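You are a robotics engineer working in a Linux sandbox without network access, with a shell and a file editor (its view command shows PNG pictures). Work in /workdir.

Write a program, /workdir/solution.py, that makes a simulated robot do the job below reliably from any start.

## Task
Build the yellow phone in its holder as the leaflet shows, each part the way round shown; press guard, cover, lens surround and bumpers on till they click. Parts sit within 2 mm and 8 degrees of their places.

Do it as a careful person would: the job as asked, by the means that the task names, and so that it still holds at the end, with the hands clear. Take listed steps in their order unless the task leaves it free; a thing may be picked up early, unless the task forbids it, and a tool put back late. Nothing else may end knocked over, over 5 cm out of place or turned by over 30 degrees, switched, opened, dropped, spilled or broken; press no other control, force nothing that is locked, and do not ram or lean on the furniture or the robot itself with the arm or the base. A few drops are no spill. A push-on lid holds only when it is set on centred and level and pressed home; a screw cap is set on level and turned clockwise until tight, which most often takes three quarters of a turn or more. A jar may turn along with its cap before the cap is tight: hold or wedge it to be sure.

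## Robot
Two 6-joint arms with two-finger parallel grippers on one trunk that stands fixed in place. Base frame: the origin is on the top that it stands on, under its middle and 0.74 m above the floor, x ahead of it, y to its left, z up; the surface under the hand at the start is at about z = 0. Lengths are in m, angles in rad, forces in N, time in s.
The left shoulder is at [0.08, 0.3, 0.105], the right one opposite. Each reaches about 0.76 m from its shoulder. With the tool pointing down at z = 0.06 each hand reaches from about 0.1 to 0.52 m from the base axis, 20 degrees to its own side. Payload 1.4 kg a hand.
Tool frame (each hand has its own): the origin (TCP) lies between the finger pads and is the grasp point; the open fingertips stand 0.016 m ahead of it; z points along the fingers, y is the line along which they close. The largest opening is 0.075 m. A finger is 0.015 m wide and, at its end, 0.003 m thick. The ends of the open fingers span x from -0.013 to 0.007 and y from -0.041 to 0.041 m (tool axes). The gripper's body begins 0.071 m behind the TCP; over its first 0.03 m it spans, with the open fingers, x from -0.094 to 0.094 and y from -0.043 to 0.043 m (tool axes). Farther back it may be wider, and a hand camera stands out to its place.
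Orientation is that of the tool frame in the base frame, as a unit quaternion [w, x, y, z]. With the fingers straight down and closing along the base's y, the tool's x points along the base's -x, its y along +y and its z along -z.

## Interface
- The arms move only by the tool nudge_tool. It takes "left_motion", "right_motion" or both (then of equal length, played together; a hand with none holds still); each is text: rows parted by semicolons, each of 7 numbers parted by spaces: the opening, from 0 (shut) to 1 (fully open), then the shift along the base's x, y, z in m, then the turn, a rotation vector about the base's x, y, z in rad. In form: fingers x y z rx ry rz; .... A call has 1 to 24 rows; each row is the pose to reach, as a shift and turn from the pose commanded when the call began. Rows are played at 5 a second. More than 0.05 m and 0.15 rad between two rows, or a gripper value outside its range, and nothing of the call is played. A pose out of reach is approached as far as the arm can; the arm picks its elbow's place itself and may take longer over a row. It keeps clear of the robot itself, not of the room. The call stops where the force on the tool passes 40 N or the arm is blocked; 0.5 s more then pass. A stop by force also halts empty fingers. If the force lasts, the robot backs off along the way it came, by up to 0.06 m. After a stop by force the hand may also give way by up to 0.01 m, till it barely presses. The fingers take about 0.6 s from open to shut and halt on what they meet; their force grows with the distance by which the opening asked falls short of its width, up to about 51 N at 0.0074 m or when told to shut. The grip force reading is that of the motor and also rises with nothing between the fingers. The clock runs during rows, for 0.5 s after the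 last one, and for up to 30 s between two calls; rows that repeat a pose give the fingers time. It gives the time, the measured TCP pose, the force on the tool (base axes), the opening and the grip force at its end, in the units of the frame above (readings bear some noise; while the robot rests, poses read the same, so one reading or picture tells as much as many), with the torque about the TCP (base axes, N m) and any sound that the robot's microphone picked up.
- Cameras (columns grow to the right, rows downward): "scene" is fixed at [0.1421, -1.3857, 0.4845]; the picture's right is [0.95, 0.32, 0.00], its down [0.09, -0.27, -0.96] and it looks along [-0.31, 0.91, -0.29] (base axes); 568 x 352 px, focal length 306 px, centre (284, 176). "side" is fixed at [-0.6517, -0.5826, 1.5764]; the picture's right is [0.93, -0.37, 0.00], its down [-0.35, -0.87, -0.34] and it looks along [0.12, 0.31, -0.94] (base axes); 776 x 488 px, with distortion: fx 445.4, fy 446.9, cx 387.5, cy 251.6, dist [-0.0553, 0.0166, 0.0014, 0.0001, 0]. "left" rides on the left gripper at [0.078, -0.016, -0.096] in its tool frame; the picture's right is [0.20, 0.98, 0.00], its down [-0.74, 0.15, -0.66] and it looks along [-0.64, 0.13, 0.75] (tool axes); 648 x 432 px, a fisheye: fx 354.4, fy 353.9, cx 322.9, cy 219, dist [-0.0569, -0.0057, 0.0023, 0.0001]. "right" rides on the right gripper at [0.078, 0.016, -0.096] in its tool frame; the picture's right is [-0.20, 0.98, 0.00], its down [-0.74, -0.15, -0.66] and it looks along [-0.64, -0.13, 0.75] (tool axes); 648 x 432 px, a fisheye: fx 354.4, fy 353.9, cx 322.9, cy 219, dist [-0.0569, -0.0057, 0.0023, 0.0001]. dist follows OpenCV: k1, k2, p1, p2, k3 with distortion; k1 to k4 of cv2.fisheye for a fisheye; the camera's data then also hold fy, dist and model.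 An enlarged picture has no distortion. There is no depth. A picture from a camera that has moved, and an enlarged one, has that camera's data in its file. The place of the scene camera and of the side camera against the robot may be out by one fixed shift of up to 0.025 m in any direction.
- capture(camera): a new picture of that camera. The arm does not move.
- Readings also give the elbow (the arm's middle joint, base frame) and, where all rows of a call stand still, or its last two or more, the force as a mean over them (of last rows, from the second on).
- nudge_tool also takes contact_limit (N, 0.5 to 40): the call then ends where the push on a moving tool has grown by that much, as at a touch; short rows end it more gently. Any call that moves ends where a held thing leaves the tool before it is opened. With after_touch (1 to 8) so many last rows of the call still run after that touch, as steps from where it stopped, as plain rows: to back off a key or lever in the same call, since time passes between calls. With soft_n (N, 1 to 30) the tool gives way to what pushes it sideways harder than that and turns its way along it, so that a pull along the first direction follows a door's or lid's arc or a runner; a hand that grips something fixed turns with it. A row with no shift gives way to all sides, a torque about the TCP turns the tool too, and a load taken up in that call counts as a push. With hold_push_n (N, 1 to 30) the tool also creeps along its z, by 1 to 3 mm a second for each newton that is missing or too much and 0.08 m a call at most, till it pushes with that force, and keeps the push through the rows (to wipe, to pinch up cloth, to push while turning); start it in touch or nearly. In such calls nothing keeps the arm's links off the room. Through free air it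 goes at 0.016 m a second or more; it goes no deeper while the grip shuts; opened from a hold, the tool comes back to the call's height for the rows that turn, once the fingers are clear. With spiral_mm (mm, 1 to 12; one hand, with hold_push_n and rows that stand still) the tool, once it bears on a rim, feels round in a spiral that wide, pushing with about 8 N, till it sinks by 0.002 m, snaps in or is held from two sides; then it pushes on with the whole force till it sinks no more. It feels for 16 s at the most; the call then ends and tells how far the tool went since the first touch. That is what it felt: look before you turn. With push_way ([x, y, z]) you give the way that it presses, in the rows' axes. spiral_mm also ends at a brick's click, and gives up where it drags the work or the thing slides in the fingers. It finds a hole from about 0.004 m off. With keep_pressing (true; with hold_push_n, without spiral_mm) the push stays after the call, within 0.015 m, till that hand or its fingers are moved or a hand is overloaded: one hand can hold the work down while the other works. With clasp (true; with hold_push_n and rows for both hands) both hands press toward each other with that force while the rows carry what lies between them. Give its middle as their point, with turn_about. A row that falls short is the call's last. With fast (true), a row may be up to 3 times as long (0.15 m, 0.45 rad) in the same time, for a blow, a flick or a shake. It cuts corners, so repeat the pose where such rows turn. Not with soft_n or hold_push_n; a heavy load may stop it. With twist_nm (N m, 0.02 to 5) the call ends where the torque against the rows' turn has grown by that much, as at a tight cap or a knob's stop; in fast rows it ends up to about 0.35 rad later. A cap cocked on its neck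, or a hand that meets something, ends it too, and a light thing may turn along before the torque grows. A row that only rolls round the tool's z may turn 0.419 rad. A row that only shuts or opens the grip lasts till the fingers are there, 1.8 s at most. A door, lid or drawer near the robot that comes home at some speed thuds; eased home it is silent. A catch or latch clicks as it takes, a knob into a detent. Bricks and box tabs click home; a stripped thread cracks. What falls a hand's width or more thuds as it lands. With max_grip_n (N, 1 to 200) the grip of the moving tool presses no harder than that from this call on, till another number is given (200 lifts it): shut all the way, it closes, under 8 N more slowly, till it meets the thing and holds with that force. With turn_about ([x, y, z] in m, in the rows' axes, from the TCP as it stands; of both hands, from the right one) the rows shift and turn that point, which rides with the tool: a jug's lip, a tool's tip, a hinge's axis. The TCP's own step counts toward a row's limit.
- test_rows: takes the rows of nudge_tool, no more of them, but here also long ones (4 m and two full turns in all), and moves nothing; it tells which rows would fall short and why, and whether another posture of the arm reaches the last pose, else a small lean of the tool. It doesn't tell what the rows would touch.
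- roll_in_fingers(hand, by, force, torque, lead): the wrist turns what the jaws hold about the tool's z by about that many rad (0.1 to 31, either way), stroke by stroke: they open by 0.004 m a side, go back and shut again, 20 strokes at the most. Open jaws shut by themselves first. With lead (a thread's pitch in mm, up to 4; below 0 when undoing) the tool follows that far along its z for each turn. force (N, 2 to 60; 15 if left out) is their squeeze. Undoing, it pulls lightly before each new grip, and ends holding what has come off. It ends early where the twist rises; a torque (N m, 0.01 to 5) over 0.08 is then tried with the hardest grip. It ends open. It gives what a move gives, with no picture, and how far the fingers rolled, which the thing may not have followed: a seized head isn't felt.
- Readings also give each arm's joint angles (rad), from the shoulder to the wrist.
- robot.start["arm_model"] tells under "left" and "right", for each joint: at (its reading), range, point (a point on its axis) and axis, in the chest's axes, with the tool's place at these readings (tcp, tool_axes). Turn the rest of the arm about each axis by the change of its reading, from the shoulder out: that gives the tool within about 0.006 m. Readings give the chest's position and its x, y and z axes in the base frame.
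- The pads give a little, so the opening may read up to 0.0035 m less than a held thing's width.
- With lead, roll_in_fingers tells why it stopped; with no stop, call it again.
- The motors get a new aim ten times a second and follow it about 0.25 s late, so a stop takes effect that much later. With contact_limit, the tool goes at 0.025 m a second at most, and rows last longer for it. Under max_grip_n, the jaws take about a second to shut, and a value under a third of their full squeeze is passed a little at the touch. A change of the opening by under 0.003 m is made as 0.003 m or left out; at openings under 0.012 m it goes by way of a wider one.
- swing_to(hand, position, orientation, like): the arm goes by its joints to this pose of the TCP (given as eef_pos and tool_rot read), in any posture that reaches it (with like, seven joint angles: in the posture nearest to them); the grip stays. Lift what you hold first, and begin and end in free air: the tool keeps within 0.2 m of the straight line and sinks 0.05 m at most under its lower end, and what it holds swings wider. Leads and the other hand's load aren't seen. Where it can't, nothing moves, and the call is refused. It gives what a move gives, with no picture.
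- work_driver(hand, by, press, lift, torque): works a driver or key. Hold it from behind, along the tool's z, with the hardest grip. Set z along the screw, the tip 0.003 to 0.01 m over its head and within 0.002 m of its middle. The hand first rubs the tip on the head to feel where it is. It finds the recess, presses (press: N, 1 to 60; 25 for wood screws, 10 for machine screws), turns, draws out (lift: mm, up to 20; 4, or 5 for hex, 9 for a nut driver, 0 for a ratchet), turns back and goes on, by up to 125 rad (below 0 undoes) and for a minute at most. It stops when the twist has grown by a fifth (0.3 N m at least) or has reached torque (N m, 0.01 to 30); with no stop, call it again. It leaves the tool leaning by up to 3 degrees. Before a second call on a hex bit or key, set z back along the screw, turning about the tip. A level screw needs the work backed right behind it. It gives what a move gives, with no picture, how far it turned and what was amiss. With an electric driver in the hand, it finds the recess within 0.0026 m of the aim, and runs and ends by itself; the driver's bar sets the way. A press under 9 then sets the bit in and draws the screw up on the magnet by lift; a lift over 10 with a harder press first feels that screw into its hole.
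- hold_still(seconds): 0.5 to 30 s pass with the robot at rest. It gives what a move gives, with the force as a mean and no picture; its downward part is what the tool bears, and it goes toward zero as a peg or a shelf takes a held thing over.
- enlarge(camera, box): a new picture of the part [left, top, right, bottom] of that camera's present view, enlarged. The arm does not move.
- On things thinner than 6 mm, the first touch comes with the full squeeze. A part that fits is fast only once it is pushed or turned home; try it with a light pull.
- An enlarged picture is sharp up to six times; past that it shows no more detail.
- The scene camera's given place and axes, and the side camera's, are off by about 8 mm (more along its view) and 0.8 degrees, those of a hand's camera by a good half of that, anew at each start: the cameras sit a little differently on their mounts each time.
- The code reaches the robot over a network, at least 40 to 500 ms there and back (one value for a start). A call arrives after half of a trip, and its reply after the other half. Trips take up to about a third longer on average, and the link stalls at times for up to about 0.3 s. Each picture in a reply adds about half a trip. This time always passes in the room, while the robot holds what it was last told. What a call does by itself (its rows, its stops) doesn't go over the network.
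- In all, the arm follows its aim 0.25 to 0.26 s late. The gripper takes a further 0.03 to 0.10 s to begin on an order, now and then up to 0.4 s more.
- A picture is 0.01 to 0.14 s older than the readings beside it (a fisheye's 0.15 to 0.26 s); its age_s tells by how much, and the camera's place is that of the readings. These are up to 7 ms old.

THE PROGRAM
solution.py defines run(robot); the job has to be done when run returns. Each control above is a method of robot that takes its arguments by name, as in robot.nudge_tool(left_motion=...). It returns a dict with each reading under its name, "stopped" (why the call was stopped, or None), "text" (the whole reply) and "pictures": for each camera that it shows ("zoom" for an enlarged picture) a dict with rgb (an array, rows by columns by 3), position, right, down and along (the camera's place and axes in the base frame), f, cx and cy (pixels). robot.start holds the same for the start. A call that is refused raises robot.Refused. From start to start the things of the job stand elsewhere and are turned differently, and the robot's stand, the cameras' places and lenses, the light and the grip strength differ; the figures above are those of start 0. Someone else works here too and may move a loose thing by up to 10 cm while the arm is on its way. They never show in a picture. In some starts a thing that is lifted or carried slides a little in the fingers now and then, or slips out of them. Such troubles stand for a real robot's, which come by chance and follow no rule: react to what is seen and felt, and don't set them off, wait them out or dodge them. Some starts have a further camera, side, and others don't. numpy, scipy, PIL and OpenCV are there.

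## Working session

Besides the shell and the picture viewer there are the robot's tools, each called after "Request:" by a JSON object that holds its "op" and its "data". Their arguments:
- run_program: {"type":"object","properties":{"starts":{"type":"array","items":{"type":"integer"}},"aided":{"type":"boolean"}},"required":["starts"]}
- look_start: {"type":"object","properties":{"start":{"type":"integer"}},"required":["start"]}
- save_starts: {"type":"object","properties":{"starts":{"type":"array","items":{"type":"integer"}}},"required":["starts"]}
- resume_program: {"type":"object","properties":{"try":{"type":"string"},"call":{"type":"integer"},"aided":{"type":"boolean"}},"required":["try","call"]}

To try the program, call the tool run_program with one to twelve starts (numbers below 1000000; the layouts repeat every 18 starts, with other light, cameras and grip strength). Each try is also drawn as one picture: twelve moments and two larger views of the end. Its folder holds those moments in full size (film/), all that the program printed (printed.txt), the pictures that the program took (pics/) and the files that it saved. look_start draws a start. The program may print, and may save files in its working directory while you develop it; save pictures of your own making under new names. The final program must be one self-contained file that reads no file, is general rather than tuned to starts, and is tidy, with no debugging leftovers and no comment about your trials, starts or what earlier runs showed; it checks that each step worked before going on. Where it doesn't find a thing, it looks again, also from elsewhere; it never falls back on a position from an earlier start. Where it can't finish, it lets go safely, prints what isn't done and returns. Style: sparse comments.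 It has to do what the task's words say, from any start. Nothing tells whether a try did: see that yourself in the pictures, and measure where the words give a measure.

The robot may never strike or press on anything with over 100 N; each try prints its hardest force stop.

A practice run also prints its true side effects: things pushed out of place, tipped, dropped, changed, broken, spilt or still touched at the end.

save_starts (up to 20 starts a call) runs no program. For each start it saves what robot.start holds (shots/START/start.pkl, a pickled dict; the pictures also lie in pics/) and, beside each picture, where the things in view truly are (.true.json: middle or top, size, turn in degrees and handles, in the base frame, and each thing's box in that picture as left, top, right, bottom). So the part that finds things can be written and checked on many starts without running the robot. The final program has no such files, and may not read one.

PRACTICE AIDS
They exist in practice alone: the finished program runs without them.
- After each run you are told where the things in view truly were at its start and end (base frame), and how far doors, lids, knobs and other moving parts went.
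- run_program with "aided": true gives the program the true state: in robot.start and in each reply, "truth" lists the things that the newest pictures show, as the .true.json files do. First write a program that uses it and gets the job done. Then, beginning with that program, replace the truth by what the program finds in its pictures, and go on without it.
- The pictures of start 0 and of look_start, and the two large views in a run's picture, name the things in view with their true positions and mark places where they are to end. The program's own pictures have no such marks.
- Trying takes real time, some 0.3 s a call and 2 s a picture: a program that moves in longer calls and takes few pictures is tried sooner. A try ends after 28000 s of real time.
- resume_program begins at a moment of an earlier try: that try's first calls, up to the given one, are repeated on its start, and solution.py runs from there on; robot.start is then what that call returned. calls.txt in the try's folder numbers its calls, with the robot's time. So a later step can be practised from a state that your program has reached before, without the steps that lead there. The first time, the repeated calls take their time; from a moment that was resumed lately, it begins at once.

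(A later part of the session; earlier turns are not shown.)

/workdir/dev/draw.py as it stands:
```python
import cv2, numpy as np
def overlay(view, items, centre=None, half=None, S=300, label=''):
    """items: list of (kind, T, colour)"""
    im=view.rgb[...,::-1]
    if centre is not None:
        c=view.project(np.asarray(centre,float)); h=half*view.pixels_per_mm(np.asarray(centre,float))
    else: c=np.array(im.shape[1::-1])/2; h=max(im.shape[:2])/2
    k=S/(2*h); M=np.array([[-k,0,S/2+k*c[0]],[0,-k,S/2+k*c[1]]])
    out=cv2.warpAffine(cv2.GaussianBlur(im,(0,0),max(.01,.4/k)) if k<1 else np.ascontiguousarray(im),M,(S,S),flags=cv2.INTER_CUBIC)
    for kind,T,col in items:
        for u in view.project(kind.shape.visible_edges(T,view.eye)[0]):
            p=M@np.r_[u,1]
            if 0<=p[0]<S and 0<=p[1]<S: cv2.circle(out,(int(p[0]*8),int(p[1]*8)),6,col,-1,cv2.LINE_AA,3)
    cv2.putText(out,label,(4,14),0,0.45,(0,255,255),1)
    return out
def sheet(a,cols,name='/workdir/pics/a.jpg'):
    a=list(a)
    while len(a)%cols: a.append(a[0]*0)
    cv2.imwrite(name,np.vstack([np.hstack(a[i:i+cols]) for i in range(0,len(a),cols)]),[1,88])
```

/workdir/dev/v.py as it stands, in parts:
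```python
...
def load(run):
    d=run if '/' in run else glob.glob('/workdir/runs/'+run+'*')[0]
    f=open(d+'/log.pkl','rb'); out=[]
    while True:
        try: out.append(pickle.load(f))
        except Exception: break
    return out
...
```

```bash
cd /workdir && grep -n "===== earp" -A60 runs/022_start3/trace.txt | cut -c1-200 | sed -n 1,52p; grep -n "===== port" -A140 runs/022_start8/trace.txt | cut -c1-180 | grep -v "r 16\|rig"
```

```text
434:===== earpiece right final cost 5.7 hold [-0.    0.    3.15] tilts 0.011164119363627378 0.0166858658893716 10.0 20.0 [-22.21  56.95  13.3 ]
435-.574 l 1  [-70.7  77.8  80.1] off [ 0.3 -0.4 -0.1] [-0.1 -0.1 -0. ] F [-0.2 -0.2  0.1] op 75.0  
436-.578 l 13  [-144.1  473.8  148.1] off [-3.9 -0.2  2. ] [ 0.   0.1 -0.1] F [1.6 0.8 0.1] op 75.0  
437-.582 r 20  [-73.   75.3  41.8] off [1.2 1.  0.2] [-0.  -0.2  0. ] F [-2.  -4.  -1.4] op 20.4  
438-.583 r 3  [-72.1  76.6  30.8] off [ 0.3 -0.3 -0.7] [-0.3 -0.   0. ] F [ 0.4  0.8 -0.2] op 20.4  
439-  rig 0.84 261 [ 1.84 -0.48 -3.47] [-0.51 -0.05 -0.13] sd [0.07 0.08 0.11]
440-  track earpiece [-71.7  75.9  11.7] t0 y-172 w273 sh0.67 su0.73 [ 0.11 -0.35 -0.  ] [-0.   -0.01 -2.04]
441-  [pic 61 track]
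442-.585 r 2  [-71.3  76.   22.9] off [-0.5 -0.1 -0.2] [0.  0.1 0.1] F [1.2 1.9 0.2] op 20.4  
443-.589 r 16  [-72.2  75.8  22.9] off [ 0.4  0.1 -0.2] [0.1 0.1 0.1] F [-0.4 -1.3 -0.8] op 20.4  
444-  rig 0.82 245 [-0.08  0.26  0.  ] [ 0.02 -0.1  -0.01] sd [0.06 0.07 0.11]
445-  track earpiece [-71.7  75.9  11.7] t0 y-172 w217 sh0.68 su0.62 [-0.03 -0.01 -0.  ] [-0.   -0.   -0.21]
446-  [pic 62 track]
447-.591 r 4  [-71.4  75.5  13.7] off [-0.4  0.4 -1.6] [-0.   0.2  0.1] F [-2.2 -1.7 -0.1] op 20.4  
448-.595 r 16  [-72.2  76.4  12.2] off [ 0.4 -0.5 -0.1] [-0.1  0.3 -0.1] F [ 0.  -0.1 -1. ] op 20.4  
449-.598 r 16  [-71.8  76.3  12.6] off [ 0.  -0.4 -0.5] [-0.1  0.3  0. ] F [-1.  -2.2 -0.2] op 20.4  
450-.602 r 16  [-72.3  75.1  11.2] off [0.6 0.8 0.8] [ 0.2 -0.4  0.1] F [ 0.2 -0.8  0.3] op 20.4  
451-.606 r 16  [-71.6  76.3  12. ] off [-0.1 -0.4  0. ] [ 0.1 -0.3  0.1] F [ 1.   0.1 -0.9] op 20.4  
452-  rig 0.82 236 [ 0.64 -0.74  0.21] [-0.01 -0.02 -0.05] sd [0.05 0.06 0.1 ]
453-  track earpiece [-71.8  75.8  11.7] t0 y-171 w199 sh0.60 su0.62 [-0.07 -0.08 -0.  ] [0.   0.   1.07]
454-  [pic 63 track]
455-  miss [-0.42  0.78  0.16]
456-.609 r 2 {'max_grip_n': 18} [-71.5  75.5  12.6] off [ 0.4 -0.3 -0.3] [-0.1 -0.2  0.1] F [ 0.3 -0.3  0.5] op 9.1  
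457-.610 r 2  [-71.5  75.5  12.6] off [ 0.4 -0.3 -0.3] [-0.1 -0.2  0.1] F [ 0.3 -0.6 -0.6] op 9.1  
458-  held 9.1 10.0
459-.611 r 3  [-71.7  74.1  18.1] off [0.2 1.3 2.4] [ 0.2 -0.2  0.1] F [ 0.7  1.7 -0.9] op 9.1  
460-.612 r 2  [-71.6  72.9  38.7] off [0.1 1.3 3.3] [ 0.1 -0.1  0. ] F [-0.8  0.1 -1.3] op 9.1  
461-.613 r 2  [-23.3  55.6  42.3] off [ 1.1  1.  -0.2] [-0.1 -0.1  0.2] F [-3.8 -4.6 -1.5] op 9.1  
462-.614 r 2  [-23.5  56.1  32.7] off [ 1.3  0.4 -0.4] [-0.1 -0.2  0. ] F [-2.9 -3.  -0.9] op 9.1  
463-  rig 1.00 89 [ 1.24 -0.75 -1.34] [-0.01 -0.02  0.  ] sd [0.12 0.43 0.63]
464-  slide earpiece [-22.   56.8  30.9] t1 y-180 w163 sh0.18 su0.89 [0.25 0.97 0.32] [-1.25  0.02  0.24]
465-  in hand earpiece [-22.   56.7  30.8] t0 y-180 w117 sh0.18 su0.72 [-0.87 -0.25 -0.27] [-0.01  0.04 -0.15]
466-  [pic 64 in hand]
467-  miss [-0.22  0.3   0.67] [-0.04 -0.14 -0.12]
468-.619 r 16  [-21.9  56.   29.4] off [-0.6 -0.3 -0.3] [-0.2 -0.   0. ] F [ 0.3 -0.1 -0.5] op 9.1  
469-.623 r 16  [-22.1  55.6  28.7] off [-0.3  0.1  0.4] [-0.2 -0.   0. ] F [-0.2  0.  -0.3] op 9.1  
470-.626 r 16  [-22.   55.8  28.9] off [-0.4 -0.1  0.2] [-0.2 -0.   0. ] F [-0.5 -0.6 -0.6] op 9.1  
471-  rig 1.00 85 [ 0.06  0.06 -0.41] [-0.    0.02  0.02] sd [0.09 0.33 0.42]
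472-  in hand earpiece [-21.7  57.1  27.9] t0 y-180 w126 sh0.25 su0.72 [-0.87 -0.25 -0.26] [-0.01  0.06 -0.18]
473-  [pic 65 in hand]
474-  miss [-0.49 -0.17  0.57] [-0.14 -0.05 -0.05]
475-.628 r 3  [-22.7  55.3  24.6] off [ 0.3  0.4 -0.3] [-0.  -0.2 -0. ] F [2.7 1.9 0.8] op 9.1  
476-.632 r 16  [-22.1  55.3  22.6] off [-0.3  0.3  1.7] [ 0.1 -0.2  0. ] F [ 0.4 -0.7  0.3] op 9.1  
477-.636 r 16  [-22.5  55.3  24.9] off [-0.   0.3 -0.6] [-0.   0.1  0. ] F [-0.1  1.2 -0.3] op 9.1  
478-.640 r 16  [-22.3  55.1  23.2] off [-0.2  0.6  1.1] [0.2 0.1 0. ] F [1.6 0.3 0. ] op 9.1  
479-.642 r 16  [-21.8  56.2  27.3] off [-0.7 -0.5 -3. ] [0.  0.3 0.1] F [ 0.   0.1 -0.7] op 0.0 BROKEN ['stopped in row 9 (right hand): the held thing left the tool; the commanded pose is now the meas
480-!!! ('it slipped out of the fingers', array([-21.76,  56.19,  27.31]))
481-.644 r 2 {'max_grip_n': 200} [-21.8  56.2  27.2] off [0.  0.  0.1] [0. 0. 0.] F [-0.1 -0.5  0.2] op 0.0  
482-.645 r 3  [-22.7  56.2  39.4] off [ 0.8 -0.   2.6] [ 0.2 -0.2 -0.1] F [-3.3 -3.7 -1.3] op 0.0  
483-Traceback (most recent call last):
484-  File "solution.py", line 2064, in run
485-    _run(robot)
661-.1032 r 8  [  -4.3 -169.9   41.7] off [-0.7  0.   0.3] [ 0.2 -0.2  0.5] F [0.4 1.9 0.3] op 26.2  
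662-.1033 r 2  [  -4.5 -169.4   35.2] off [-0.5 -0.5 -1.6] [-0.   0.1  0.1] F [0.4 0.7 0.5] op 26.2  
664-  track port board [  -4.9 -169.9   18. ] t0 y0 w440 sh0.32 su0.78 [ 0.08  0.01 -0.  ] [0.   0.01 0.33]
665-  [pic 86 track]
666-.1035 r 3  [  -4.5 -170.3   27.1] off [-0.3  0.4 -2.4] [0.  0.2 0.3] F [2.1 0.3 1.3] op 26.2  
670-  track port board [  -4.8 -169.8   18. ] t0 y1 w352 sh0.22 su0.74 [ 0.01  0.1  -0.  ] [0.   0.   0.25]
671-  [pic 87 track]
672-.1046 r 4  [  -4.6 -168.    18.6] off [-0.2 -1.7 -2.9] [-0.2  0.4  0.1] F [ 0.8 -0.2  0.5] op 26.2  
678-  track port board [  -4.9 -169.7   18. ] t0 y0 w315 sh0.20 su0.72 [-0.01  0.06 -0.  ] [-0.    0.   -0.35]
679-  [pic 88 track]
680-  miss [ 0.54 -0.1  -0.02]
681-.1065 r 2 {'max_grip_n': 18} [  -5.1 -169.4   16.5] off [ 0.1 -0.2 -1.2] [ 0.2  0.  -0. ] F [-1.5 -1.  -0.3] op 12.9  
682-.1066 r 2  [  -4.9 -169.5   16.5] off [-0.  -0.1 -1.2] [0.2 0.  0.1] F [1.1 0.1 0.5] op 12.9  
683-  held 12.9 16.0
684-.1068 r 3  [  -4.9 -169.5   22.5] off [ 0. -0.  2.] [ 0.2 -0.2  0. ] F [ 0.1  0.1 -1.2] op 12.9  
685-.1069 r 2  [  -7.  -170.3   40.1] off [2.1 0.8 1.8] [ 0.2 -0.2  0.1] F [ 0.5  0.2 -0.4] op 12.9  
686-.1070 r 4  [ -1.7 -54.4  42.4] off [ 1.7  1.  -0.4] [-0.1 -0.1 -0.2] F [-1.9 -3.6 -1.4] op 12.9  
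687-.1072 r 3  [ -0.8 -53.2  31.7] off [ 0.8 -0.1 -3.9] [-0.2  0.  -0.1] F [-0.2  0.6 -0.4] op 12.9  
689-  slide port board [ -0.2 -54.1  33.2] t2 y-0 w-146 sh-0.32 su0.38 [0.08 0.01 0.63] [-1.83  0.02  0.02]
690-  in hand port board [ -0.2 -53.9  32.7] t0 y-0 w-155 sh-0.33 su0.36 [-0.27 -0.11 -0.08] [-0.    0.08 -0.06]
691-  [pic 89 in hand]
692-  miss [ 0.17  0.31 -3.44] [-0.09  0.11  0.05]
698-  in hand port board [ -0.6 -54.4  25.3] t0 y-0 w-197 sh-0.41 su0.30 [-0.11 -0.   -0.03] [-0.01  0.01  0.05]
699-  [pic 90 in hand]
700-  miss [0.63 0.82 0.9 ] [ 0.1  -0.19  0.06]
706-  in hand port board [ -0.1 -54.9  24.3] t0 y0 w-211 sh-0.43 su0.32 [ 0.2  -0.06  0.03] [ 0.   -0.09 -0.05]
707-  [pic 91 in hand]
708-  miss [0.13 1.28 1.96] [-0.26  0.   -0.11]
713-  in hand port board [ -0.9 -53.2  26.1] t0 y0 w-209 sh-0.43 su0.28 [-0.05 -0.1  -0.03] [-0.01  0.05 -0.03]
714-  [pic 92 in hand]
715-  miss [ 0.94 -0.39  0.14] [ 0.42 -0.04 -0.24]
716-.1121 r 4  [ -0.6 -53.4  19.1] off [ 0.5  0.  -0.6] [ 0.3  0.  -0.1] F [ 0.8 -0.7 -0.1] op 12.9  
720-  in hand port board [  1.3 -52.3  22.4] t0 y0 w-190 sh-0.39 su0.29 [-0.12 -0.1  -0.05] [-0.01  0.07 -0.01]
721-  [pic 93 in hand]
722-  miss [-1.29 -1.32 -2.42] [-0.23  0.32 -0.03]
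723-  down 10.9/4.7/2.4
729-  in hand port board [ -0.4 -53.7  24.7] t0 y0 w-212 sh-0.42 su0.26 [-0.11 -0.06 -0.04] [-0.01  0.02 -0.  ]
730-  [pic 94 in hand]
731-  miss [0.41 0.09 1.52] [ 0.16 -0.04 -0.15]
732-.1148 r 3  [ -1.3 -53.7  17.7] off [1.3 0.2 0.8] [ 0.   0.1 -0.1] F [0.6 2.3 0.2] op 12.9  
738-  in hand port board [  0.8 -53.2  21.4] t0 y0 w-191 sh-0.41 su0.32 [-0.01 -0.04 -0.02] [ 0.01 -0.02 -0.07]
739-  [pic 95 in hand]
740-  miss [-0.78 -0.44 -1.4 ] [-0.27  0.1  -0.03]
741-  down 10.9/4.7/1.4
746-  in hand port board [ -0.  -53.6  26.2] t0 y-0 w-209 sh-0.41 su0.23 [-0.1  -0.08 -0.05] [-0.01  0.02 -0.02]
747-  [pic 96 in hand]
748-  miss [0.04 0.01 0.04] [ 0.34 -0.08  0.16]
749-.1180 r 4  [ -0.1 -52.9  20.5] off [ 0.  -0.5 -2. ] [0.2 0.  0.2] F [-0.6 -0.9  0.2] op 12.9  
755-  in hand port board [ -0.1 -53.5  19.8] t0 y0 w-179 sh-0.41 su0.32 [-0.02 -0.12 -0.02] [-0.    0.02 -0.07]
756-  [pic 97 in hand]
757-  miss [ 0.13 -0.06  0.26] [ 0.15 -0.15 -0.13]
758-  down 10.9/4.7/-0.3
759-  drop 3.405043998797968 mouth 3.8999999999999986
760-.1198 r 2 {'max_grip_n': 200} [ -0.7 -54.   17.7] off [0.7 0.7 0.8] [ 0.3 -0.3 -0.2] F [-1.3 -0.6 -0.3] op 18.9  
761-.1199 r 2  [ -0.6 -53.9  17.8] off [0.6 0.6 0.7] [ 0.2 -0.2 -0.2] F [-1.1 -0.7 -0.3] op 18.9  
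762-.1201 r 5  [ -0.7 -55.1  31.6] off [0.2 1.2 0.2] [ 0.1 -0.1  0.1] F [-2.7 -4.3 -0.6] op 18.9  
764-  left port board [  0.1 -53.8  15.2] t1 y-0 w331 sh0.03 su0.95 [ 0.13 -0.19 -0.16] [ 0.28 -0.74 -0.31]
765-  [pic 98 left]
766-.1203 r 1  [ -2.  -55.9  38.6] off [1.3 1.6 3.3] [ 0.3 -0.2 -0. ] F [-1.4  0.2 -0.7] op 18.9  
767-.1206 r 9  [  1.2 -56.4  39.4] off [-1.2  2.8  2.5] [0.4 0.  0.4] F [-2.7 -2.4 -1.2] op 0.0  
768-.1207 r 3  [  1.1 -53.8  28.2] off [-1.1  0.2 -1.8] [-0.   0.3  0.1] F [0.4 0.6 0.3] op 0.0  
772-.1218 r 5  [  0.8 -52.6  16. ] off [-0.8 -1.  -3.5] [-0.2  0.6 -0.1] F [-0.2 -0.1  1.7] op 0.0  
774-  pressed 0 high -1.31 [0.41 1.21]
775-  [pic 99 pressed]
776-.1220 r 4  [ -0.3 -53.8  27.8] off [0.7 1.3 4.2] [ 0.4 -0.3  0.1] F [-0.6  0.2 -1.7] op 0.0  
777-.1222 r 2  [  0.6 -53.1  30. ] off [-0.2  0.6  2. ] [ 0.2 -0.   0.1] F [-0.4 -0.2 -0.3] op 74.9  
779-  left port board [ -1.2 -54.8  15.7] t4 y1 w106 sh-0.03 su0.71 [-1.3  -1.21  0.43] [-1.05  3.94  0.73]
780-  [pic 100 left]
781-.1225 r 2  [ -2.  -54.6  24.8] off [ 0.7 -0.2  1.5] [ 0.2  0.1 -0.1] F [-1.2 -0.7 -0.3] op 0.0  
787-.1243 r 5  [ -0.4 -53.9  17.2] off [-0.9 -0.9 -2.7] [-0.4  0.3  0. ] F [-0.1  0.9  2.8] op 0.0  
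788-.1249 r 22  [  1.3 -53.4  16. ] off [-1.3 -0.2 -1.6] [-0.3  0.  -0.1] F [-0.1 -0.3  0.4] op 0.0  
789-.1250 r 2  [  1.  -53.1  15.9] off [-1.  -0.5 -3.5] [-0.3  0.1 -0.2] F [0.  0.3 0.9] op 0.0  
791-  pressed 4 high -1.37 [0.86 0.56]
792-  [pic 101 pressed]
793-.1252 r 4  [  1.2 -52.8  30.1] off [-0.4 -0.3  1.8] [ 0.3 -0.2  0.1] F [ 2.7  4.2 -0.2] op 0.0  
794-.1254 r 2  [  1.  -53.   31.6] off [-0.1 -0.1  0.3] [ 0.2 -0.2  0. ] F [-0.5 -0.3 -0.4] op 74.5  
796-  left port board [ -0.2 -53.7  15.4] t1 y0 w14 sh-0.08 su0.53 [-0.19 -0.17  0.11] [-0.77  0.45  0.25]
797-  [pic 102 left]
798-.1256 r 2  [  0.  -53.3  27.3] off [-0.2 -0.5 -1. ] [ 0.1 -0.1 -0.3] F [ 0.  -0.7 -0.1] op 0.0  
```

```bash
cd /workdir && python3 dev/v.py 022_start8 5 240 88:20 89:20 89:20:r 93:20:r 97:20:r 98:20 99:20:r 100:20 101:20:r 102:20 103:20:r 104:20 105:20 106:20:r 107:20:r; sed -n 798,850p runs/022_start8/trace.txt | cut -c1-170 | grep -v "r 16\|rig"
```

```text
.1256 r 2  [  0.  -53.3  27.3] off [-0.2 -0.5 -1. ] [ 0.1 -0.1 -0.3] F [ 0.  -0.7 -0.1] op 0.0  
.1262 r 4  [  0.5 -52.9  16. ] off [-0.7 -0.9 -1.6] [-0.3  0.   0.1] F [1.2 0.2 0.7] op 0.0  
.1267 r 22  [  1.6 -52.3  15.8] off [-1.6 -1.3 -1.4] [-0.2  0.2 -0.1] F [0.7 0.1 0.7] op 0.0  
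.1269 r 2  [  1.8 -52.3  15.7] off [-1.8 -1.3 -3.3] [-0.3  0.2 -0.1] F [1.  0.3 1.5] op 0.0  
  pressed 6 high -1.33 [1.2 1.6]
  [pic 103 pressed]
.1271 r 4  [  1.  -54.2  28.5] off [0.2 2.1 3.4] [ 0.5 -0.3  0.1] F [-2.1 -1.9 -0.7] op 0.0  
.1273 r 2  [  0.5 -53.2  29.8] off [0.7 1.1 2.2] [ 0.2 -0.2 -0.1] F [0.  0.1 0.8] op 74.9  
!!! the port board did not go home
.1274 r 2 {'max_grip_n': 200} [  0.5 -53.2  29.8] off [0.7 1.1 2.2] [ 0.2 -0.2 -0.1] F [1.2 0.8 0.7] op 74.9  
.1275 r 2  [  0.2 -53.2  41.1] off [0.3 0.  0.9] [ 0.1 -0.1  0. ] F [-0.2 -0.2  0. ] op 74.9  
.1279 r 15  [ -8.  -61.9  68.4] off [ 0.8 -0.3  0.9] [-0.  -0.1 -0.4] F [1.5 2.9 0.5] op 74.9  
.1280 r 2  [ -8.1 -61.9  68.1] off [ 1.  -0.3  1.2] [-0.  -0.1 -0.4] F [1.7 1.  0.6] op 74.9  
  inspect port board [ -3.8 -59.4  24.6] t3 y-2 w-62 sh-0.10 su0.45
  [pic 104 inspect]
Traceback (most recent call last):
  File "solution.py", line 2064, in run
    _run(robot)
    ~~~~^^^^^^^
  File "solution.py", line 2018, in run
    job.install(*steps[0])
    ~~~~~~~~~~~^^^^^^^^^^^
  File "solution.py", line 1962, in install
    self.search(kind, near)
    ~~~~~~~~~~~^^^^^^^^^^^^
  File "solution.py", line 1701, in search
    points = np.unique(tiles(self.arms[0]) + tiles(self.arms[1]), axis=0) + (30, 50, 0) * (np.array(len(self.refuted) % 3) - 1)
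             ~~~~~~~~~~~~~~~~~~~~~~~~~~~~~~~~~~~~~~~~~~~~~~~~~~~~~~~~~~~~~^~~~~~~~~~~~~~~~~~~~~~~~~~~~~~~~~~~~~~~~~~~~~~~~~~~~~
ValueError: operands could not be broadcast together with shapes (20,3) (0,) 

END real 781 s, cpu 76 s, 296 MBTraceback (most recent call last):
  File "/workdir/dev/v.py", line 26, in <module>
    e=L[int(p[0])]; v=view_of(e)
      ~^^^^^^^^^^^
IndexError: list index out of range
```

View /workdir/pics/a.jpg

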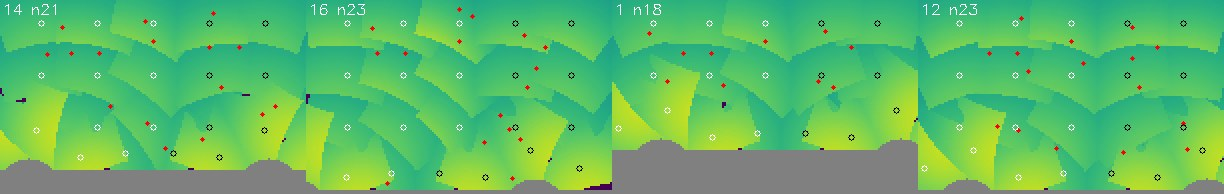

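```bash
cd /workdir && python3 dev/v.py 022_start8 4 300 88:20 89:20 89:20:r 97:20:r 98:20 98:20:r 99:20:r 100:20 102:20 103:20:r 104:30 104:30:r
```

```text
(no output)
```

View /workdir/pics/a.jpg

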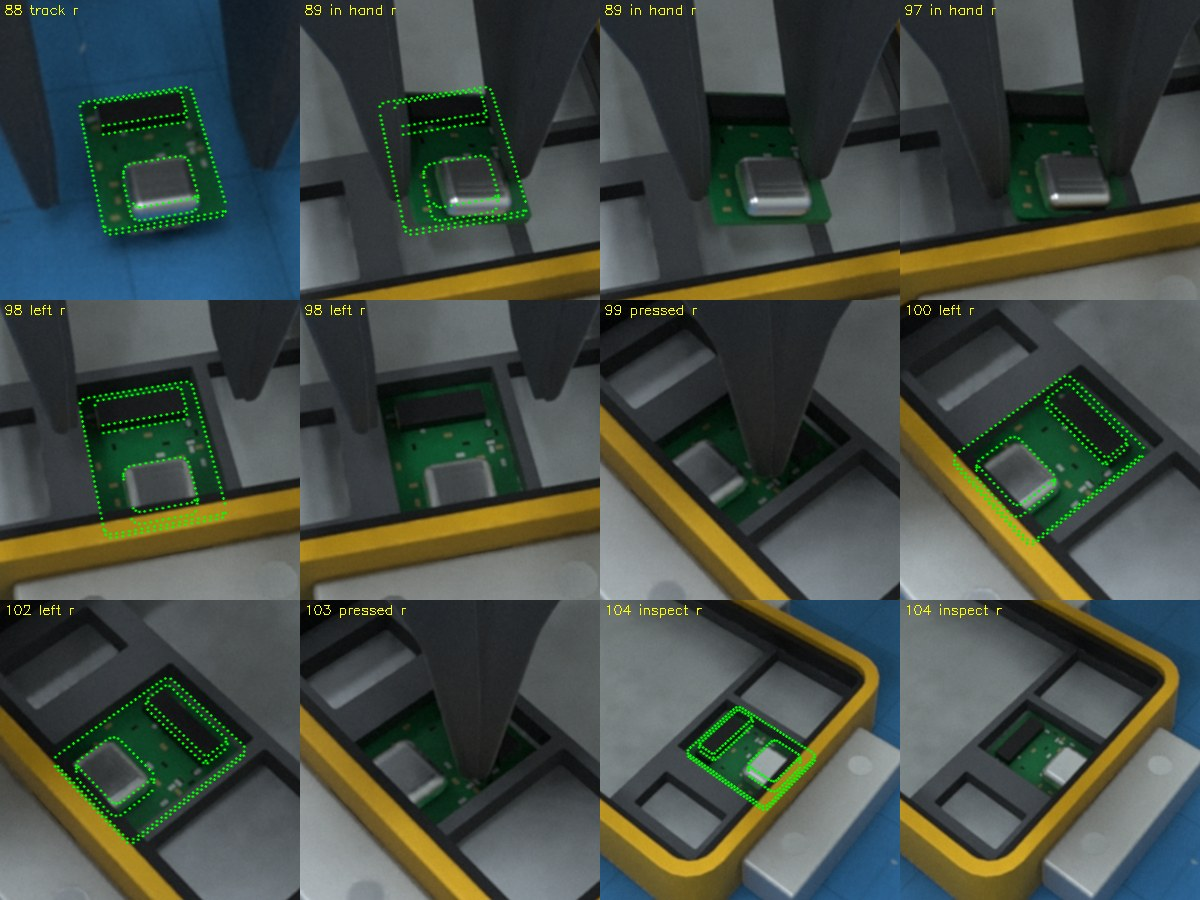

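```bash
cd /workdir && grep -n "===== port\|adopt port\|inspect port" runs/022_start8/trace.txt runs/022_start5/trace.txt | cut -c1-220; python3 - <<'EOF'
import sys; sys.path[:0]=['dev']
from h import *
L=load('022_start8'); e=L[86]
for s in e['stands']: print(s.mean(0), np.ptp(s,axis=0))
EOF
```

```text
runs/022_start8/trace.txt:102:  adopt port board [  -5. -170.   18.] t0 y-0 w493 sh0.60 su0.71
runs/022_start8/trace.txt:658:  inspect port board [  -4.9 -169.9   18. ] t0 y0 w425 sh0.50 su0.66
runs/022_start8/trace.txt:660:===== port board right final cost 4.9 hold [ 0.    0.   -0.35] tilts 0.0033184471627123457 0.006819260131663896 16.0 26.0 [  0.   -53.59  13.3 ]
runs/022_start8/trace.txt:815:  inspect port board [ -3.8 -59.4  24.6] t3 y-2 w-62 sh-0.10 su0.45
runs/022_start5/trace.txt:112:  adopt port board [  -5.  -169.8   18. ] t0 y-0 w460 sh0.63 su0.69
runs/022_start5/trace.txt:567:  inspect port board [  -5.  -169.8   18. ] t0 y-0 w476 sh0.48 su0.75
runs/022_start5/trace.txt:569:===== port board right final cost 4.3 hold [-0.    0.   -0.35] tilts 0.048284401174981895 0.007893153711734158 16.0 26.0 [  0.   -53.59  13.3 ]
[109.94  38.92  12.53] [54.44  5.19  7.19]
[110.2  -38.74  12.43] [54.44  5.19  7.19]
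[ 96.08 204.73  12.58] [ 5.01 23.1   7.01]
[ 64.18 204.72  12.53] [ 5.01 23.1   7.01]
[ 95.88 134.86  12.51] [ 5.11 20.03  7.01]
[ 64.21 135.03  12.5 ] [ 5.11 20.03  7.01]
[  85.39 -214.74   12.45] [ 5.02 26.8   7.01]
[ 105.05 -214.75   12.43] [ 5.02 26.8   7.01]
[  -5.   -163.87   12.49] [11.  5.  7.]
[  -5.   -176.05   12.49] [11.  5.  7.]
```

```bash
cd /workdir; ls; wc -l src/*; cat build.sh; ls runs | tail -20
```

```text
__pycache__
build.sh
dev
lib.py
pics
runs
shots
solution.py
src
start0
truth_all.txt
   106 src/a_geometry.py
   142 src/b_shapes.py
   117 src/c_view.py
   102 src/d_rig.py
   297 src/e_arm.py
    79 src/f_locate.py
    80 src/g_parts.py
   138 src/h_bench.py
   333 src/i_sight.py
   216 src/j_plan.py
   416 src/k_work.py
  2026 total
#!/bin/bash
# ./build.sh                -> final solution.py (lines tagged #DBG removed)
# ./build.sh dev/common.py  -> solution.py with tracing
cd /workdir; cat src/*.py | grep -v '#DBG' > lib.py
if [ $# -eq 0 ]; then cp lib.py solution.py; else cat src/*.py "$@" > solution.py; fi
python3 -m py_compile solution.py && wc -l solution.py
018_start1
018_start4
019_start12
019_start16
019_start2
020_start0
021_start12
021_start14
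021_start15
021_start16
021_start3
021_start6
022_start14
022_start15
022_start16
022_start3
022_start5
022_start6
022_start7
022_start8
```

```bash
cd /workdir; sed -n 1,520p src/k_work.py
```

```text
class Job:
    """Both arms and what they know of the bench."""

    def __init__(self, robot):
        self.bench = Bench()
        self.arms = [Arm(robot, side, self.bench.fixed) for side in ('left', 'right')]
        self.refuted = []

    def go(self, arm, T, grip=None):
        """Rises, crosses over and comes down to T, with the other arm out of the way."""
        for other in self.arms:
            if other is not arm:
                park(other)
        step = gap(T, arm.tool)
        if norm(step[:2]) > 6 or norm(step[3:]) > 0.1:
            if arm.tool[2, 3] < CRUISE - 3:
                arm.rise(CRUISE - arm.tool[2, 3])
            arm.travel(shifted(T, max(CRUISE - T[2, 3], 0) * Z), grip, rest=0)
        if not arm.line(T, grip, pace=10, rest=1):
            arm.bar(T)

    def nearest(self, point):
        return sorted(self.arms, key=lambda arm: norm(point - apply(arm.base, arm.chain.points[0])) + 60 * arm.parked)

    def face(self, point, height, rolls, arms=None):
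        """Brings a hand to look at a point; gives its arm, or None."""
        for arm in arms or self.nearest(point):
            for T in facing(arm, point, height, rolls):
                try:
                    self.go(arm, T, OPEN)
                    return arm
                except Trouble:
                    continue
        return None

    def look(self, arm, point, radius, rough, *without):
        """An enlarged view round a point. What it shows of the phone or the mat corrects the hand's pose."""
        view = arm.look(point, radius)
        others = self.bench.solids(point, 2 * radius, *without)
        if arm.load:
            others += placed(arm.load.part.kind.shape.solids, arm.tool @ arm.load.hold)
        covered = any(part.seated and part.kind is COVER for part in self.bench.parts)
        doubt, reaches = ([3, 3, 2.5] + [0.5 * DEG] * 3, (7, 4, 2, 1, 0.5)) if rough else (
            [1, 1, 1] + [0.2 * DEG] * 3, (2, 1, 0.5))
        trust = (1, 0, 0) if OUTER.covers(point[None])[0] and radius < 100 else (1, 0.3, 0.6)
        fit = arm.fit_rig(view, doubt, reaches, trust, covered, others)
        trace('  rig %.2f' % fit.support, fit.count, gap(fit.T, arm.tool)[:3], gap(fit.T, arm.tool)[3:] / DEG, 'sd', np.sqrt(np.diag(fit.covariance))[:3])  #DBG
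        arm.height_known = fit.count > 30 and fit.support > 0.4 and fit.covariance[2, 2] < 0.25
        if fit.count > 30 and fit.support > 0.4:
            if rough and fit.count > 80 and len(arm.sightings) < 30:
                arm.note_sighting(fit)
            arm.local = gap(fit.T, arm.true_pose(arm.q, arm.errors))
        view.T = arm.camera
        return view

    def adopt(self, found):
        """Takes the best finds for the parts that are not yet known."""
        for part in by_worth(found):
            if self.bench.lacks(part.kind) and not any(overlap(part, other) for other in self.bench.parts) and not any(
                    other.kind is part.kind and overlap(part, other) for other in self.refuted):
                self.bench.add(part)
                trace('  adopt', describe(part))  #DBG

    def survey(self):
        """Finds the phone with both hands, then the leaflet and the parts."""
        for arm in self.arms:
            park(arm)
        views = []
        for arm, other in zip(self.arms, self.arms[::-1]):
            park(other)
            settle_in(arm)
            for point in tiles(arm):
                if not any(norm(point - seen) < 1 for _, seen, _ in views) and self.face(point, 150, (0, 1.3, -1.3), [arm]):
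                    views.append((arm, point, self.look(arm, point, 110, True)))
                    log('tile', arm, views[-1][2], P=point)  #DBG
        foot = find_leaflet([view for _, _, view in views])
        trace('leaflet', foot is not None and foot[:2, 3])  #DBG
        if foot is not None:
            self.bench.add_leaflet(foot)
        for thorough in (False, True):
            kinds = [kind for kind in KINDS if self.bench.lacks(kind)]
            self.adopt([part for arm, point, view in views if kinds
                        for part in sift(Sight(view, arm, self.bench), kinds, point, (340, 340), thorough)
                        if thorough or part.sure])

    def search(self, kind, near):
        """Looks for a part, first near a point and then ever farther from it."""
        found = []
        points = np.unique(tiles(self.arms[0]) + tiles(self.arms[1]), axis=0) + np.array([30, 50, 0]) * (len(self.refuted) % 3 - 1)
        for point in [np.r_[near[:2], MAT_TOP]] + sorted(points, key=lambda point: norm(point - near)):
            rolls = np.roll((0, 1.3, -1.3), len(self.refuted))
            if arm := self.face(point, 150, rolls):
                sight = Sight(self.look(arm, point, 110, True), arm, self.bench)
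                found += [part for part in sift(sight, [kind], point, (340, 340), True)
                          if not any(other.kind is kind and overlap(part, other) for other in self.refuted)]
                log('search', arm, sight.view, P=point, parts=found[-3:])  #DBG
                if any(part.sure for part in found):
                    break
        self.adopt(by_worth(found)[:1] if any(part.sure for part in found) else found)
        if not found:
            self.refuted.clear()

    def inspect(self, part):
        """Has a close look at a part, from more sides if in doubt. Gives it as it truly lies, or None."""
        kind, point = part.kind, part.middle
        self.bench.parts.remove(part)
        rivals = [other for other in KINDS if 0.6 < other.radius / kind.radius < 1.6 and (
            self.bench.lacks(other) or any(known.kind is other and not known.sure for known in self.bench.parts))]
        sights, guesses, best = [], [], None
        for rolls in ((0, 0.7, -0.7), (1.3, 1.8, 0.7), (-1.3, -1.8, -0.7)):
            if arm := self.face(point, 55, rolls):
                sights.append(Sight(self.look(arm, point, max(60, kind.radius + 20), True), arm, self.bench))
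                guesses += sights[-1].examine(rivals, part)[:6]
                best = next(iter(by_worth(agreed(sights, guesses) if sights[1:] else guesses)), None)
                trace('  inspect', describe(best))  #DBG
                log('inspect', arm, sights[-1].view, parts=[best])  #DBG
                if not best or best.worth < 0 or plain(best, sights):
                    break
        if best and best.kind is BUMPER:
            sight = max(sights, key=lambda sight: abs(sight.facing(best)))
            if sight.closed_end_shows(best) != (sight.facing(best) > 0):
                best.T = sights[-1].laid(BUMPER, BUMPER.twins(best.T)[0]).T
        if best and best.support > 0.4 and best.share > min(0, 0.7 - best.support):
            if not self.bench.lacks(best.kind):
                self.bench.parts.remove(min((known for known in self.bench.parts if known.kind is best.kind and not known.seated),
                                            key=lambda known: known.worth))
            self.bench.add(best)
            if best.kind is kind:
                return best
        self.refuted.append(part)
        return None

    def feel_ground(self, arm, T):
        """Learns the hand's height by touching what lies under the open fingers at T."""
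        relief, tips = self.bench.relief(), hand_points(arm.opening - 0.6, arm.opening, 0)
        for depth in range(5, 14, 4):
            arm.line(shifted(T, (relief.lift(T, tips) - depth) * Z), pace=2, rest=1)
            if arm.read[2, 3] - arm.aim[2, 3] > 3:
                trace('  ground', relief.lift(arm.tool, tips))  #DBG
                arm.local[2] += np.clip(relief.lift(arm.tool, tips), -4, 4)
                return

    def track(self, arm, move, rough):
        """Finds the part anew from the hand that is about to take it."""
        part = move.part
        sight = Sight(self.look(arm, part.middle, max(60, part.kind.radius + 15), rough, part), arm, self.bench, [part])
        shift, spin = (3, 4) if rough else (1.5, 2)
        doubt = doubt_in(pose(), (shift, shift, 0.05), (0.1, 0.1, spin)) if part.flat else doubt_in(
            pose(), (shift, shift, 0.5), [spin] * 3)
        seen = sight.follow(part, 2 * shift, doubt)
        trace('  track', describe(seen), gap(seen.T, part.T)[:3], gap(seen.T, part.T)[3:] / DEG)  #DBG
        log('track', arm, sight.view, parts=[seen])  #DBG
        if seen.support < 0.35 or seen.share < -0.55 or seen.T[:3, 2] @ part.T[:3, 2] < 0.7:
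            raise Trouble(f'the {part.kind.name} is not as it was')
        part.T = seen.T
        return part.T @ inv(move.hold)

    def pick(self, move):
        arm, part = move.arm, move.part
        tool = part.T @ inv(move.hold)
        up = unit(Z - tool[:3, 1] * tool[2, 1])
        self.go(arm, shifted(tool, 18 * up), move.opening)
        tool, between = self.track(arm, move, True), False
        for _ in range(5):
            if not between:
                arm.line(shifted(tool, (part.kind.size[2] + 5) * up), pace=4)
                arm.settle(shifted(tool, (part.kind.size[2] + 5) * up), 1)
                tool = self.track(arm, move, False)
                if not arm.line(tool, pace=3):
                    arm.bar(tool)
                if part.flat and not arm.height_known and part.bottom < 1:
                    self.feel_ground(arm, tool)
            between = arm.settle(tool, 0.6, 0.35, min(2 + (move.opening - move.width) / 4, 4))
            tool = self.track(arm, move, False)
            miss = gap(tool, arm.tool)[:3] @ tool[:3, :3]
            trace('  miss', miss)  #DBG
            if (abs(miss) < (1.2, 1, 0.6 if part.kind.chunky else 0.45)).all():
                break
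        arm.fingers(0, max_grip_n=5 if part.kind is BUMPER else 18)
        arm.fingers(0)
        trace('  held', arm.opening, move.width)  #DBG
        if not move.least < arm.opening < move.width + 1.5:
            arm.barred.append(tool)
            raise Trouble(f'the fingers did not get hold of the {part.kind.name}')
        # The pads have centred the part and squared it to themselves.
        hold = inv(arm.tool) @ part.T
        way = hold[:3, :3] @ move.hold[1, :3]
        hold = shifted(hold, spin=np.cross(way, Y) * (Z + X if part.kind.symmetry else X))
        move.hold = shifted(hold, -apply(hold, part.kind.body.z[1] / 2 * Z)[1] * Y)
        arm.load = move
        self.bench.parts.remove(part)
        arm.rise(8, pace=4)

    def in_hand(self, arm, move, view, prior, rough):
        """The hold as the view shows it."""
        part, tool = Part(move.part.kind, arm.tool @ move.hold), arm.tool
        sight = Sight(view, arm, self.bench)
        if rough:
            seen = sight.follow(part, 4, doubt_in(tool, (1.5, 0.3, 1.5), (0.5, 6, 0.7)), tool[:3, 1])
            slide = gap(seen.T, part.T)
            if norm(slide[:3]) > 1.2 or norm(slide[3:]) > 3 * DEG:
                prior = inv(tool) @ seen.T
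            trace('  slide', describe(seen), slide[:3], slide[3:] / DEG)  #DBG
            part = seen
        seen = sight.judge(part.kind, part.T, doubt_in(tool, (0.4, 0.25, 0.25), (0.3, 0.6, 0.6)), (1, 0.6, 0.4), tool @ prior)
        move.hold = inv(tool) @ seen.T
        trace('  in hand', describe(seen), gap(move.hold, prior)[:3], gap(move.hold, prior)[3:] / DEG)  #DBG
        log('in hand', arm, view, parts=[seen])  #DBG
        return prior

    def let_go(self, arm):
        """Opens just enough. Fingers that jam on something would lift it, so they try again higher up."""
        move, opening = arm.load, min(arm.load.width + 2.6, OPEN)
        for _ in range(4):
            move.part.T, arm.load = arm.tool @ move.hold, None
            arm.fingers(opening, max_grip_n=200)
            arm.fingers(opening)
            if arm.opening > opening - 0.8:
                break
            trace('  JAMMED', arm.opening, opening)  #DBG
            arm.fingers(0)
            arm.rise(2, pace=1)
        self.bench.parts.append(move.part)
        arm.rise(14, pace=3)

    def stage(self, move):
        """Sets the held part down on the mat."""
        arm, relief = move.arm, self.bench.relief()
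        self.go(arm, shifted(move.goal @ inv(move.hold), 10 * Z))
        view = self.look(arm, arm.tool[:3, 3], 65, True)
        self.in_hand(arm, move, view, move.hold, True)
        goal = move.goal if tilt_of(move.goal @ inv(move.hold)) > 139 * DEG else arm.tool @ move.hold
        tool = goal @ inv(move.hold)
        points = np.vstack([move.outline, hand_points(move.width, move.width + 3, 0)])
        tool = shifted(tool, relief.lift(tool, points) * Z)
        arm.settle(shifted(tool, 2 * Z), 1)
        arm.line(shifted(tool, -1.2 * Z), pace=1, rest=1)
        self.let_go(arm)

    def line_up(self, move, prior, height, rough=False):
        """Looks at the held part and gives its miss from the pose at that height over its goal."""
        arm, goal = move.arm, move.goal
        view = self.look(arm, goal[:3, 3] + 5 * Z, view_radius(move.part.kind, goal), rough)
        prior[:] = self.in_hand(arm, move, view, prior, rough)
        miss = gap(shifted(goal, height * Z), arm.tool @ move.hold)
        trace('  miss', miss[:3], miss[3:] / DEG)  #DBG
        return norm(miss[:2]) + abs(miss[5]) * move.part.kind.radius / 2, -miss[2]

    def insert(self, move):
        """Lines the held part up over its place, and lowers it in or lets it drop the last bit."""
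        arm, kind, relief, prior = move.arm, move.part.kind, self.bench.relief(), move.hold.copy()

        def at(height):
            return shifted(move.goal @ inv(move.hold), height * Z)

        high = max(kind.mouth, move.clear(relief)) + 2.5
        self.go(arm, at(high + 3))
        self.line_up(move, prior, high + 3, True)
        caught = True
        for k in range(7):
            low = max(kind.mouth, move.drop(relief)) + 0.8
            if caught and high > low + 3:
                for _ in range(3):
                    arm.settle(at(high), 0.5)
                    if self.line_up(move, prior, high)[0] < 0.6:
                        break
                arm.line(at(low), pace=2)
            arm.settle(at(low), 0.35, 0.45)
            aside, above = self.line_up(move, prior, low)
            caught = above > 1.3
            trace('  down %.1f/%.1f/%.1f' % (high, low, above))  #DBG
            if aside < 0.36 + 0.07 * k and above < 0.7 + 0.1 * k:
                break
        drop = move.drop(relief)
        trace('  drop', drop, 'mouth', kind.mouth)  #DBG
        if drop < kind.mouth - 0.5:
            arm.circle(at(drop - 1.5), np.r_[0, 1, 2, 2.5, np.linspace(3, 0, 12)], 0.15)
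            if drop > 0.5:
                arm.circle(at(drop + 0.3), np.linspace(2, 0, 8))
        self.let_go(arm)

    def push(self, arm, top, most):
        """Presses ever harder, keeping the hand from tipping, till it clicks."""
        lean = np.zeros(3)
        for depth in range(13, 100, 7):
            if arm.clicked or arm.force[2] > most or not arm.line(shifted(top, -depth * Z, lean), pace=3, rest=1):
                break
            lean += gap(top, arm.tool)[3:]
        arm.line(shifted(top, -4 * Z), pace=8, rest=1)

    def seat(self, arm, part):
        """Presses a part home, rubbing it about if it sits too high, and checks that it is in."""
        kind, goal = part.kind, nearest_place(part)
        point, radius = goal[:3, 3] + 3 * Z, view_radius(part.kind, goal)
        part.T = goal
        top, opening = pressing_pose(arm, part, self.bench.relief(), self.bench.relief(part))
        for rub in (0, 4, 6):
            sight = Sight(self.look(arm, point, radius, False, part), arm, self.bench, [part])
            seen = sight.follow(Part(kind, shifted(goal, kind.clicks * Z)), 3, doubt_in(goal, (1.5, 1.5, 0.7), (4, 4, 4)))
            off = gap(seen.T, goal)
            trace('  left', describe(seen), off[:3], off[3:] / DEG)  #DBG
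            log('left', arm, sight.view, parts=[seen])  #DBG
            if seen.support < 0.3 or not lies_at(seen, goal):
                break
            start = shifted(top, off[:3] * (1, 1, 0) * (rub > 0))
            self.go(arm, shifted(start, 9 * Z), opening)
            self.look(arm, point, radius, True)
            arm.settle(shifted(start, (3 + kind.clicks + 2 * (rub > 0)) * Z), 0.7)
            if rub:
                arm.line(shifted(start, -3 * Z), pace=2)
                arm.circle(shifted(top, -3 * Z), np.r_[0, 1, 2, 3, [rub] * 6, np.linspace(rub, 0, 12)], 0)
            arm.line(shifted(top, -5 * Z), pace=2, rest=1)
            if kind.clicks:
                self.push(arm, top, kind.push)
                part.seated = arm.clicked
                trace('  pressed', rub, '0', arm.clicked)  #DBG
            else:
                view = self.look(arm, point, radius, False)
                part.seated = abs(arm.tool[2, 3] - top[2, 3]) < 1.1
                trace('  pressed', rub, 'high %.2f' % (arm.tool[2, 3] - top[2, 3]), gap(arm.tool, top)[:2])  #DBG
                log('pressed', arm, view, parts=[part])  #DBG
            arm.rise(16, pace=5)
            if part.seated:
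                return
            arm.fingers(OPEN)
        part.T = seen.T if seen.support > 0.3 else goal
        raise Trouble(f'the {kind.name} did not go home')

    def free_hands(self):
        """Sets down what a hand still holds, and lifts it clear."""
        for arm in self.arms:
            if arm.load:
                part = arm.load.part
                spot = min(free_spots([arm], part.kind, self.bench.relief()), key=lambda spot: norm(spot - arm.tool[:3, 3]))
                arm.load.goal = pose(spot + 5 * Z, (arm.tool @ arm.load.hold)[:3, :3])
                self.stage(arm.load)
            elif not arm.parked and arm.tool[2, 3] < CRUISE - 3:
                arm.fingers(max(arm.grip, min(arm.opening + 4, OPEN)) if arm.opening > 3 else arm.grip, max_grip_n=200)
                arm.rise(CRUISE - arm.tool[2, 3], pace=6)

    def install(self, kind, place):
        near, coaxed = place[:3, 3], False
        for arm in self.arms:
            arm.clicked, arm.barred = False, []
        for _ in range(14):
            try:
                self.free_hands()
                loose = [part for part in self.bench.parts if part.kind is kind and not part.seated]
                if not loose:
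                    self.search(kind, near)
                    continue
                part = min(loose, key=lambda part: norm(part.middle - place[:3, 3]))
                near = part.middle
                if not (part := self.inspect(part)):
                    continue
                move = Planner(self.arms, self.bench, part, place).plan(part)
                if lies_at(part, place) and not (move and coaxed):
                    coaxed = True
                    return self.seat(min(self.arms, key=lambda arm: arm.parked), part)
                if not move:
                    for arm in self.arms:
                        arm.barred.clear()
                    raise Trouble(f'no way to take the {kind.name}')
                trace('=====', kind.name, move.arm.side, 'final' if move.final else 'relay', 'cost %.1f' % move.cost, 'hold', move.hold[:3, 3], 'tilts', 180 - tilt_of(part.T @ inv(move.hold)) / DEG, 180 - tilt_of(move.goal @ inv(move.hold)) / DEG, move.width, move.opening, move.goal[:3, 3])  #DBG
                self.pick(move)
                move.arm.clicked = coaxed = False
                if not move.final:
                    self.stage(move)
                    continue
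                self.insert(move)
                coaxed = True
                return self.seat(move.arm, part)
            except Slipped as trouble:
                near = trouble.args[1]
                print(f'{kind.name}: {trouble.args[0]}')
                trace('!!!', trouble)  #DBG
            except Trouble as trouble:
                print(f'{kind.name}: {trouble}')
                trace('!!!', trouble)  #DBG
        raise Trouble(f'the {kind.name} is not in its place')


def nearest_place(part):
    """Of the poses that are right for a part, the one nearest to its own."""
    places = [T for place in part.kind.places for T in part.kind.alike(place)]
    return min(places, key=lambda T: norm(gap(T, part.T) * (1, 1, 1, 10, 10, 10)))


def lies_at(part, place):
    """Whether a part is so near its place that a finger can coax it in."""
    offs = gap(part.kind.alike(place), part.T)
    return norm(offs[0, :2]) < 5 and norm(offs[:, 3:]).min() < 25 * DEG


def view_radius(kind, goal):
    """Wide enough to show the part and the nearer end of the phone."""
    return max(45, kind.radius + 15, 92 - abs(goal[1, 3]))


def run(robot):
    job = Job(robot)
    steps = [(kind, place) for kind in KINDS for place in kind.places]
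    try:
        job.survey()
        while steps:
            job.install(*steps[0])
            steps.pop(0)
    except (Trouble, robot.Refused) as trouble:
        print(f'Gave up: {trouble}. Not built in:', ', '.join(kind.name for kind, _ in steps))
    for step in (job.free_hands, *(partial(park, arm) for arm in job.arms)):
        try:
            step()
        except (Trouble, robot.Refused) as trouble:
            print(trouble)
```

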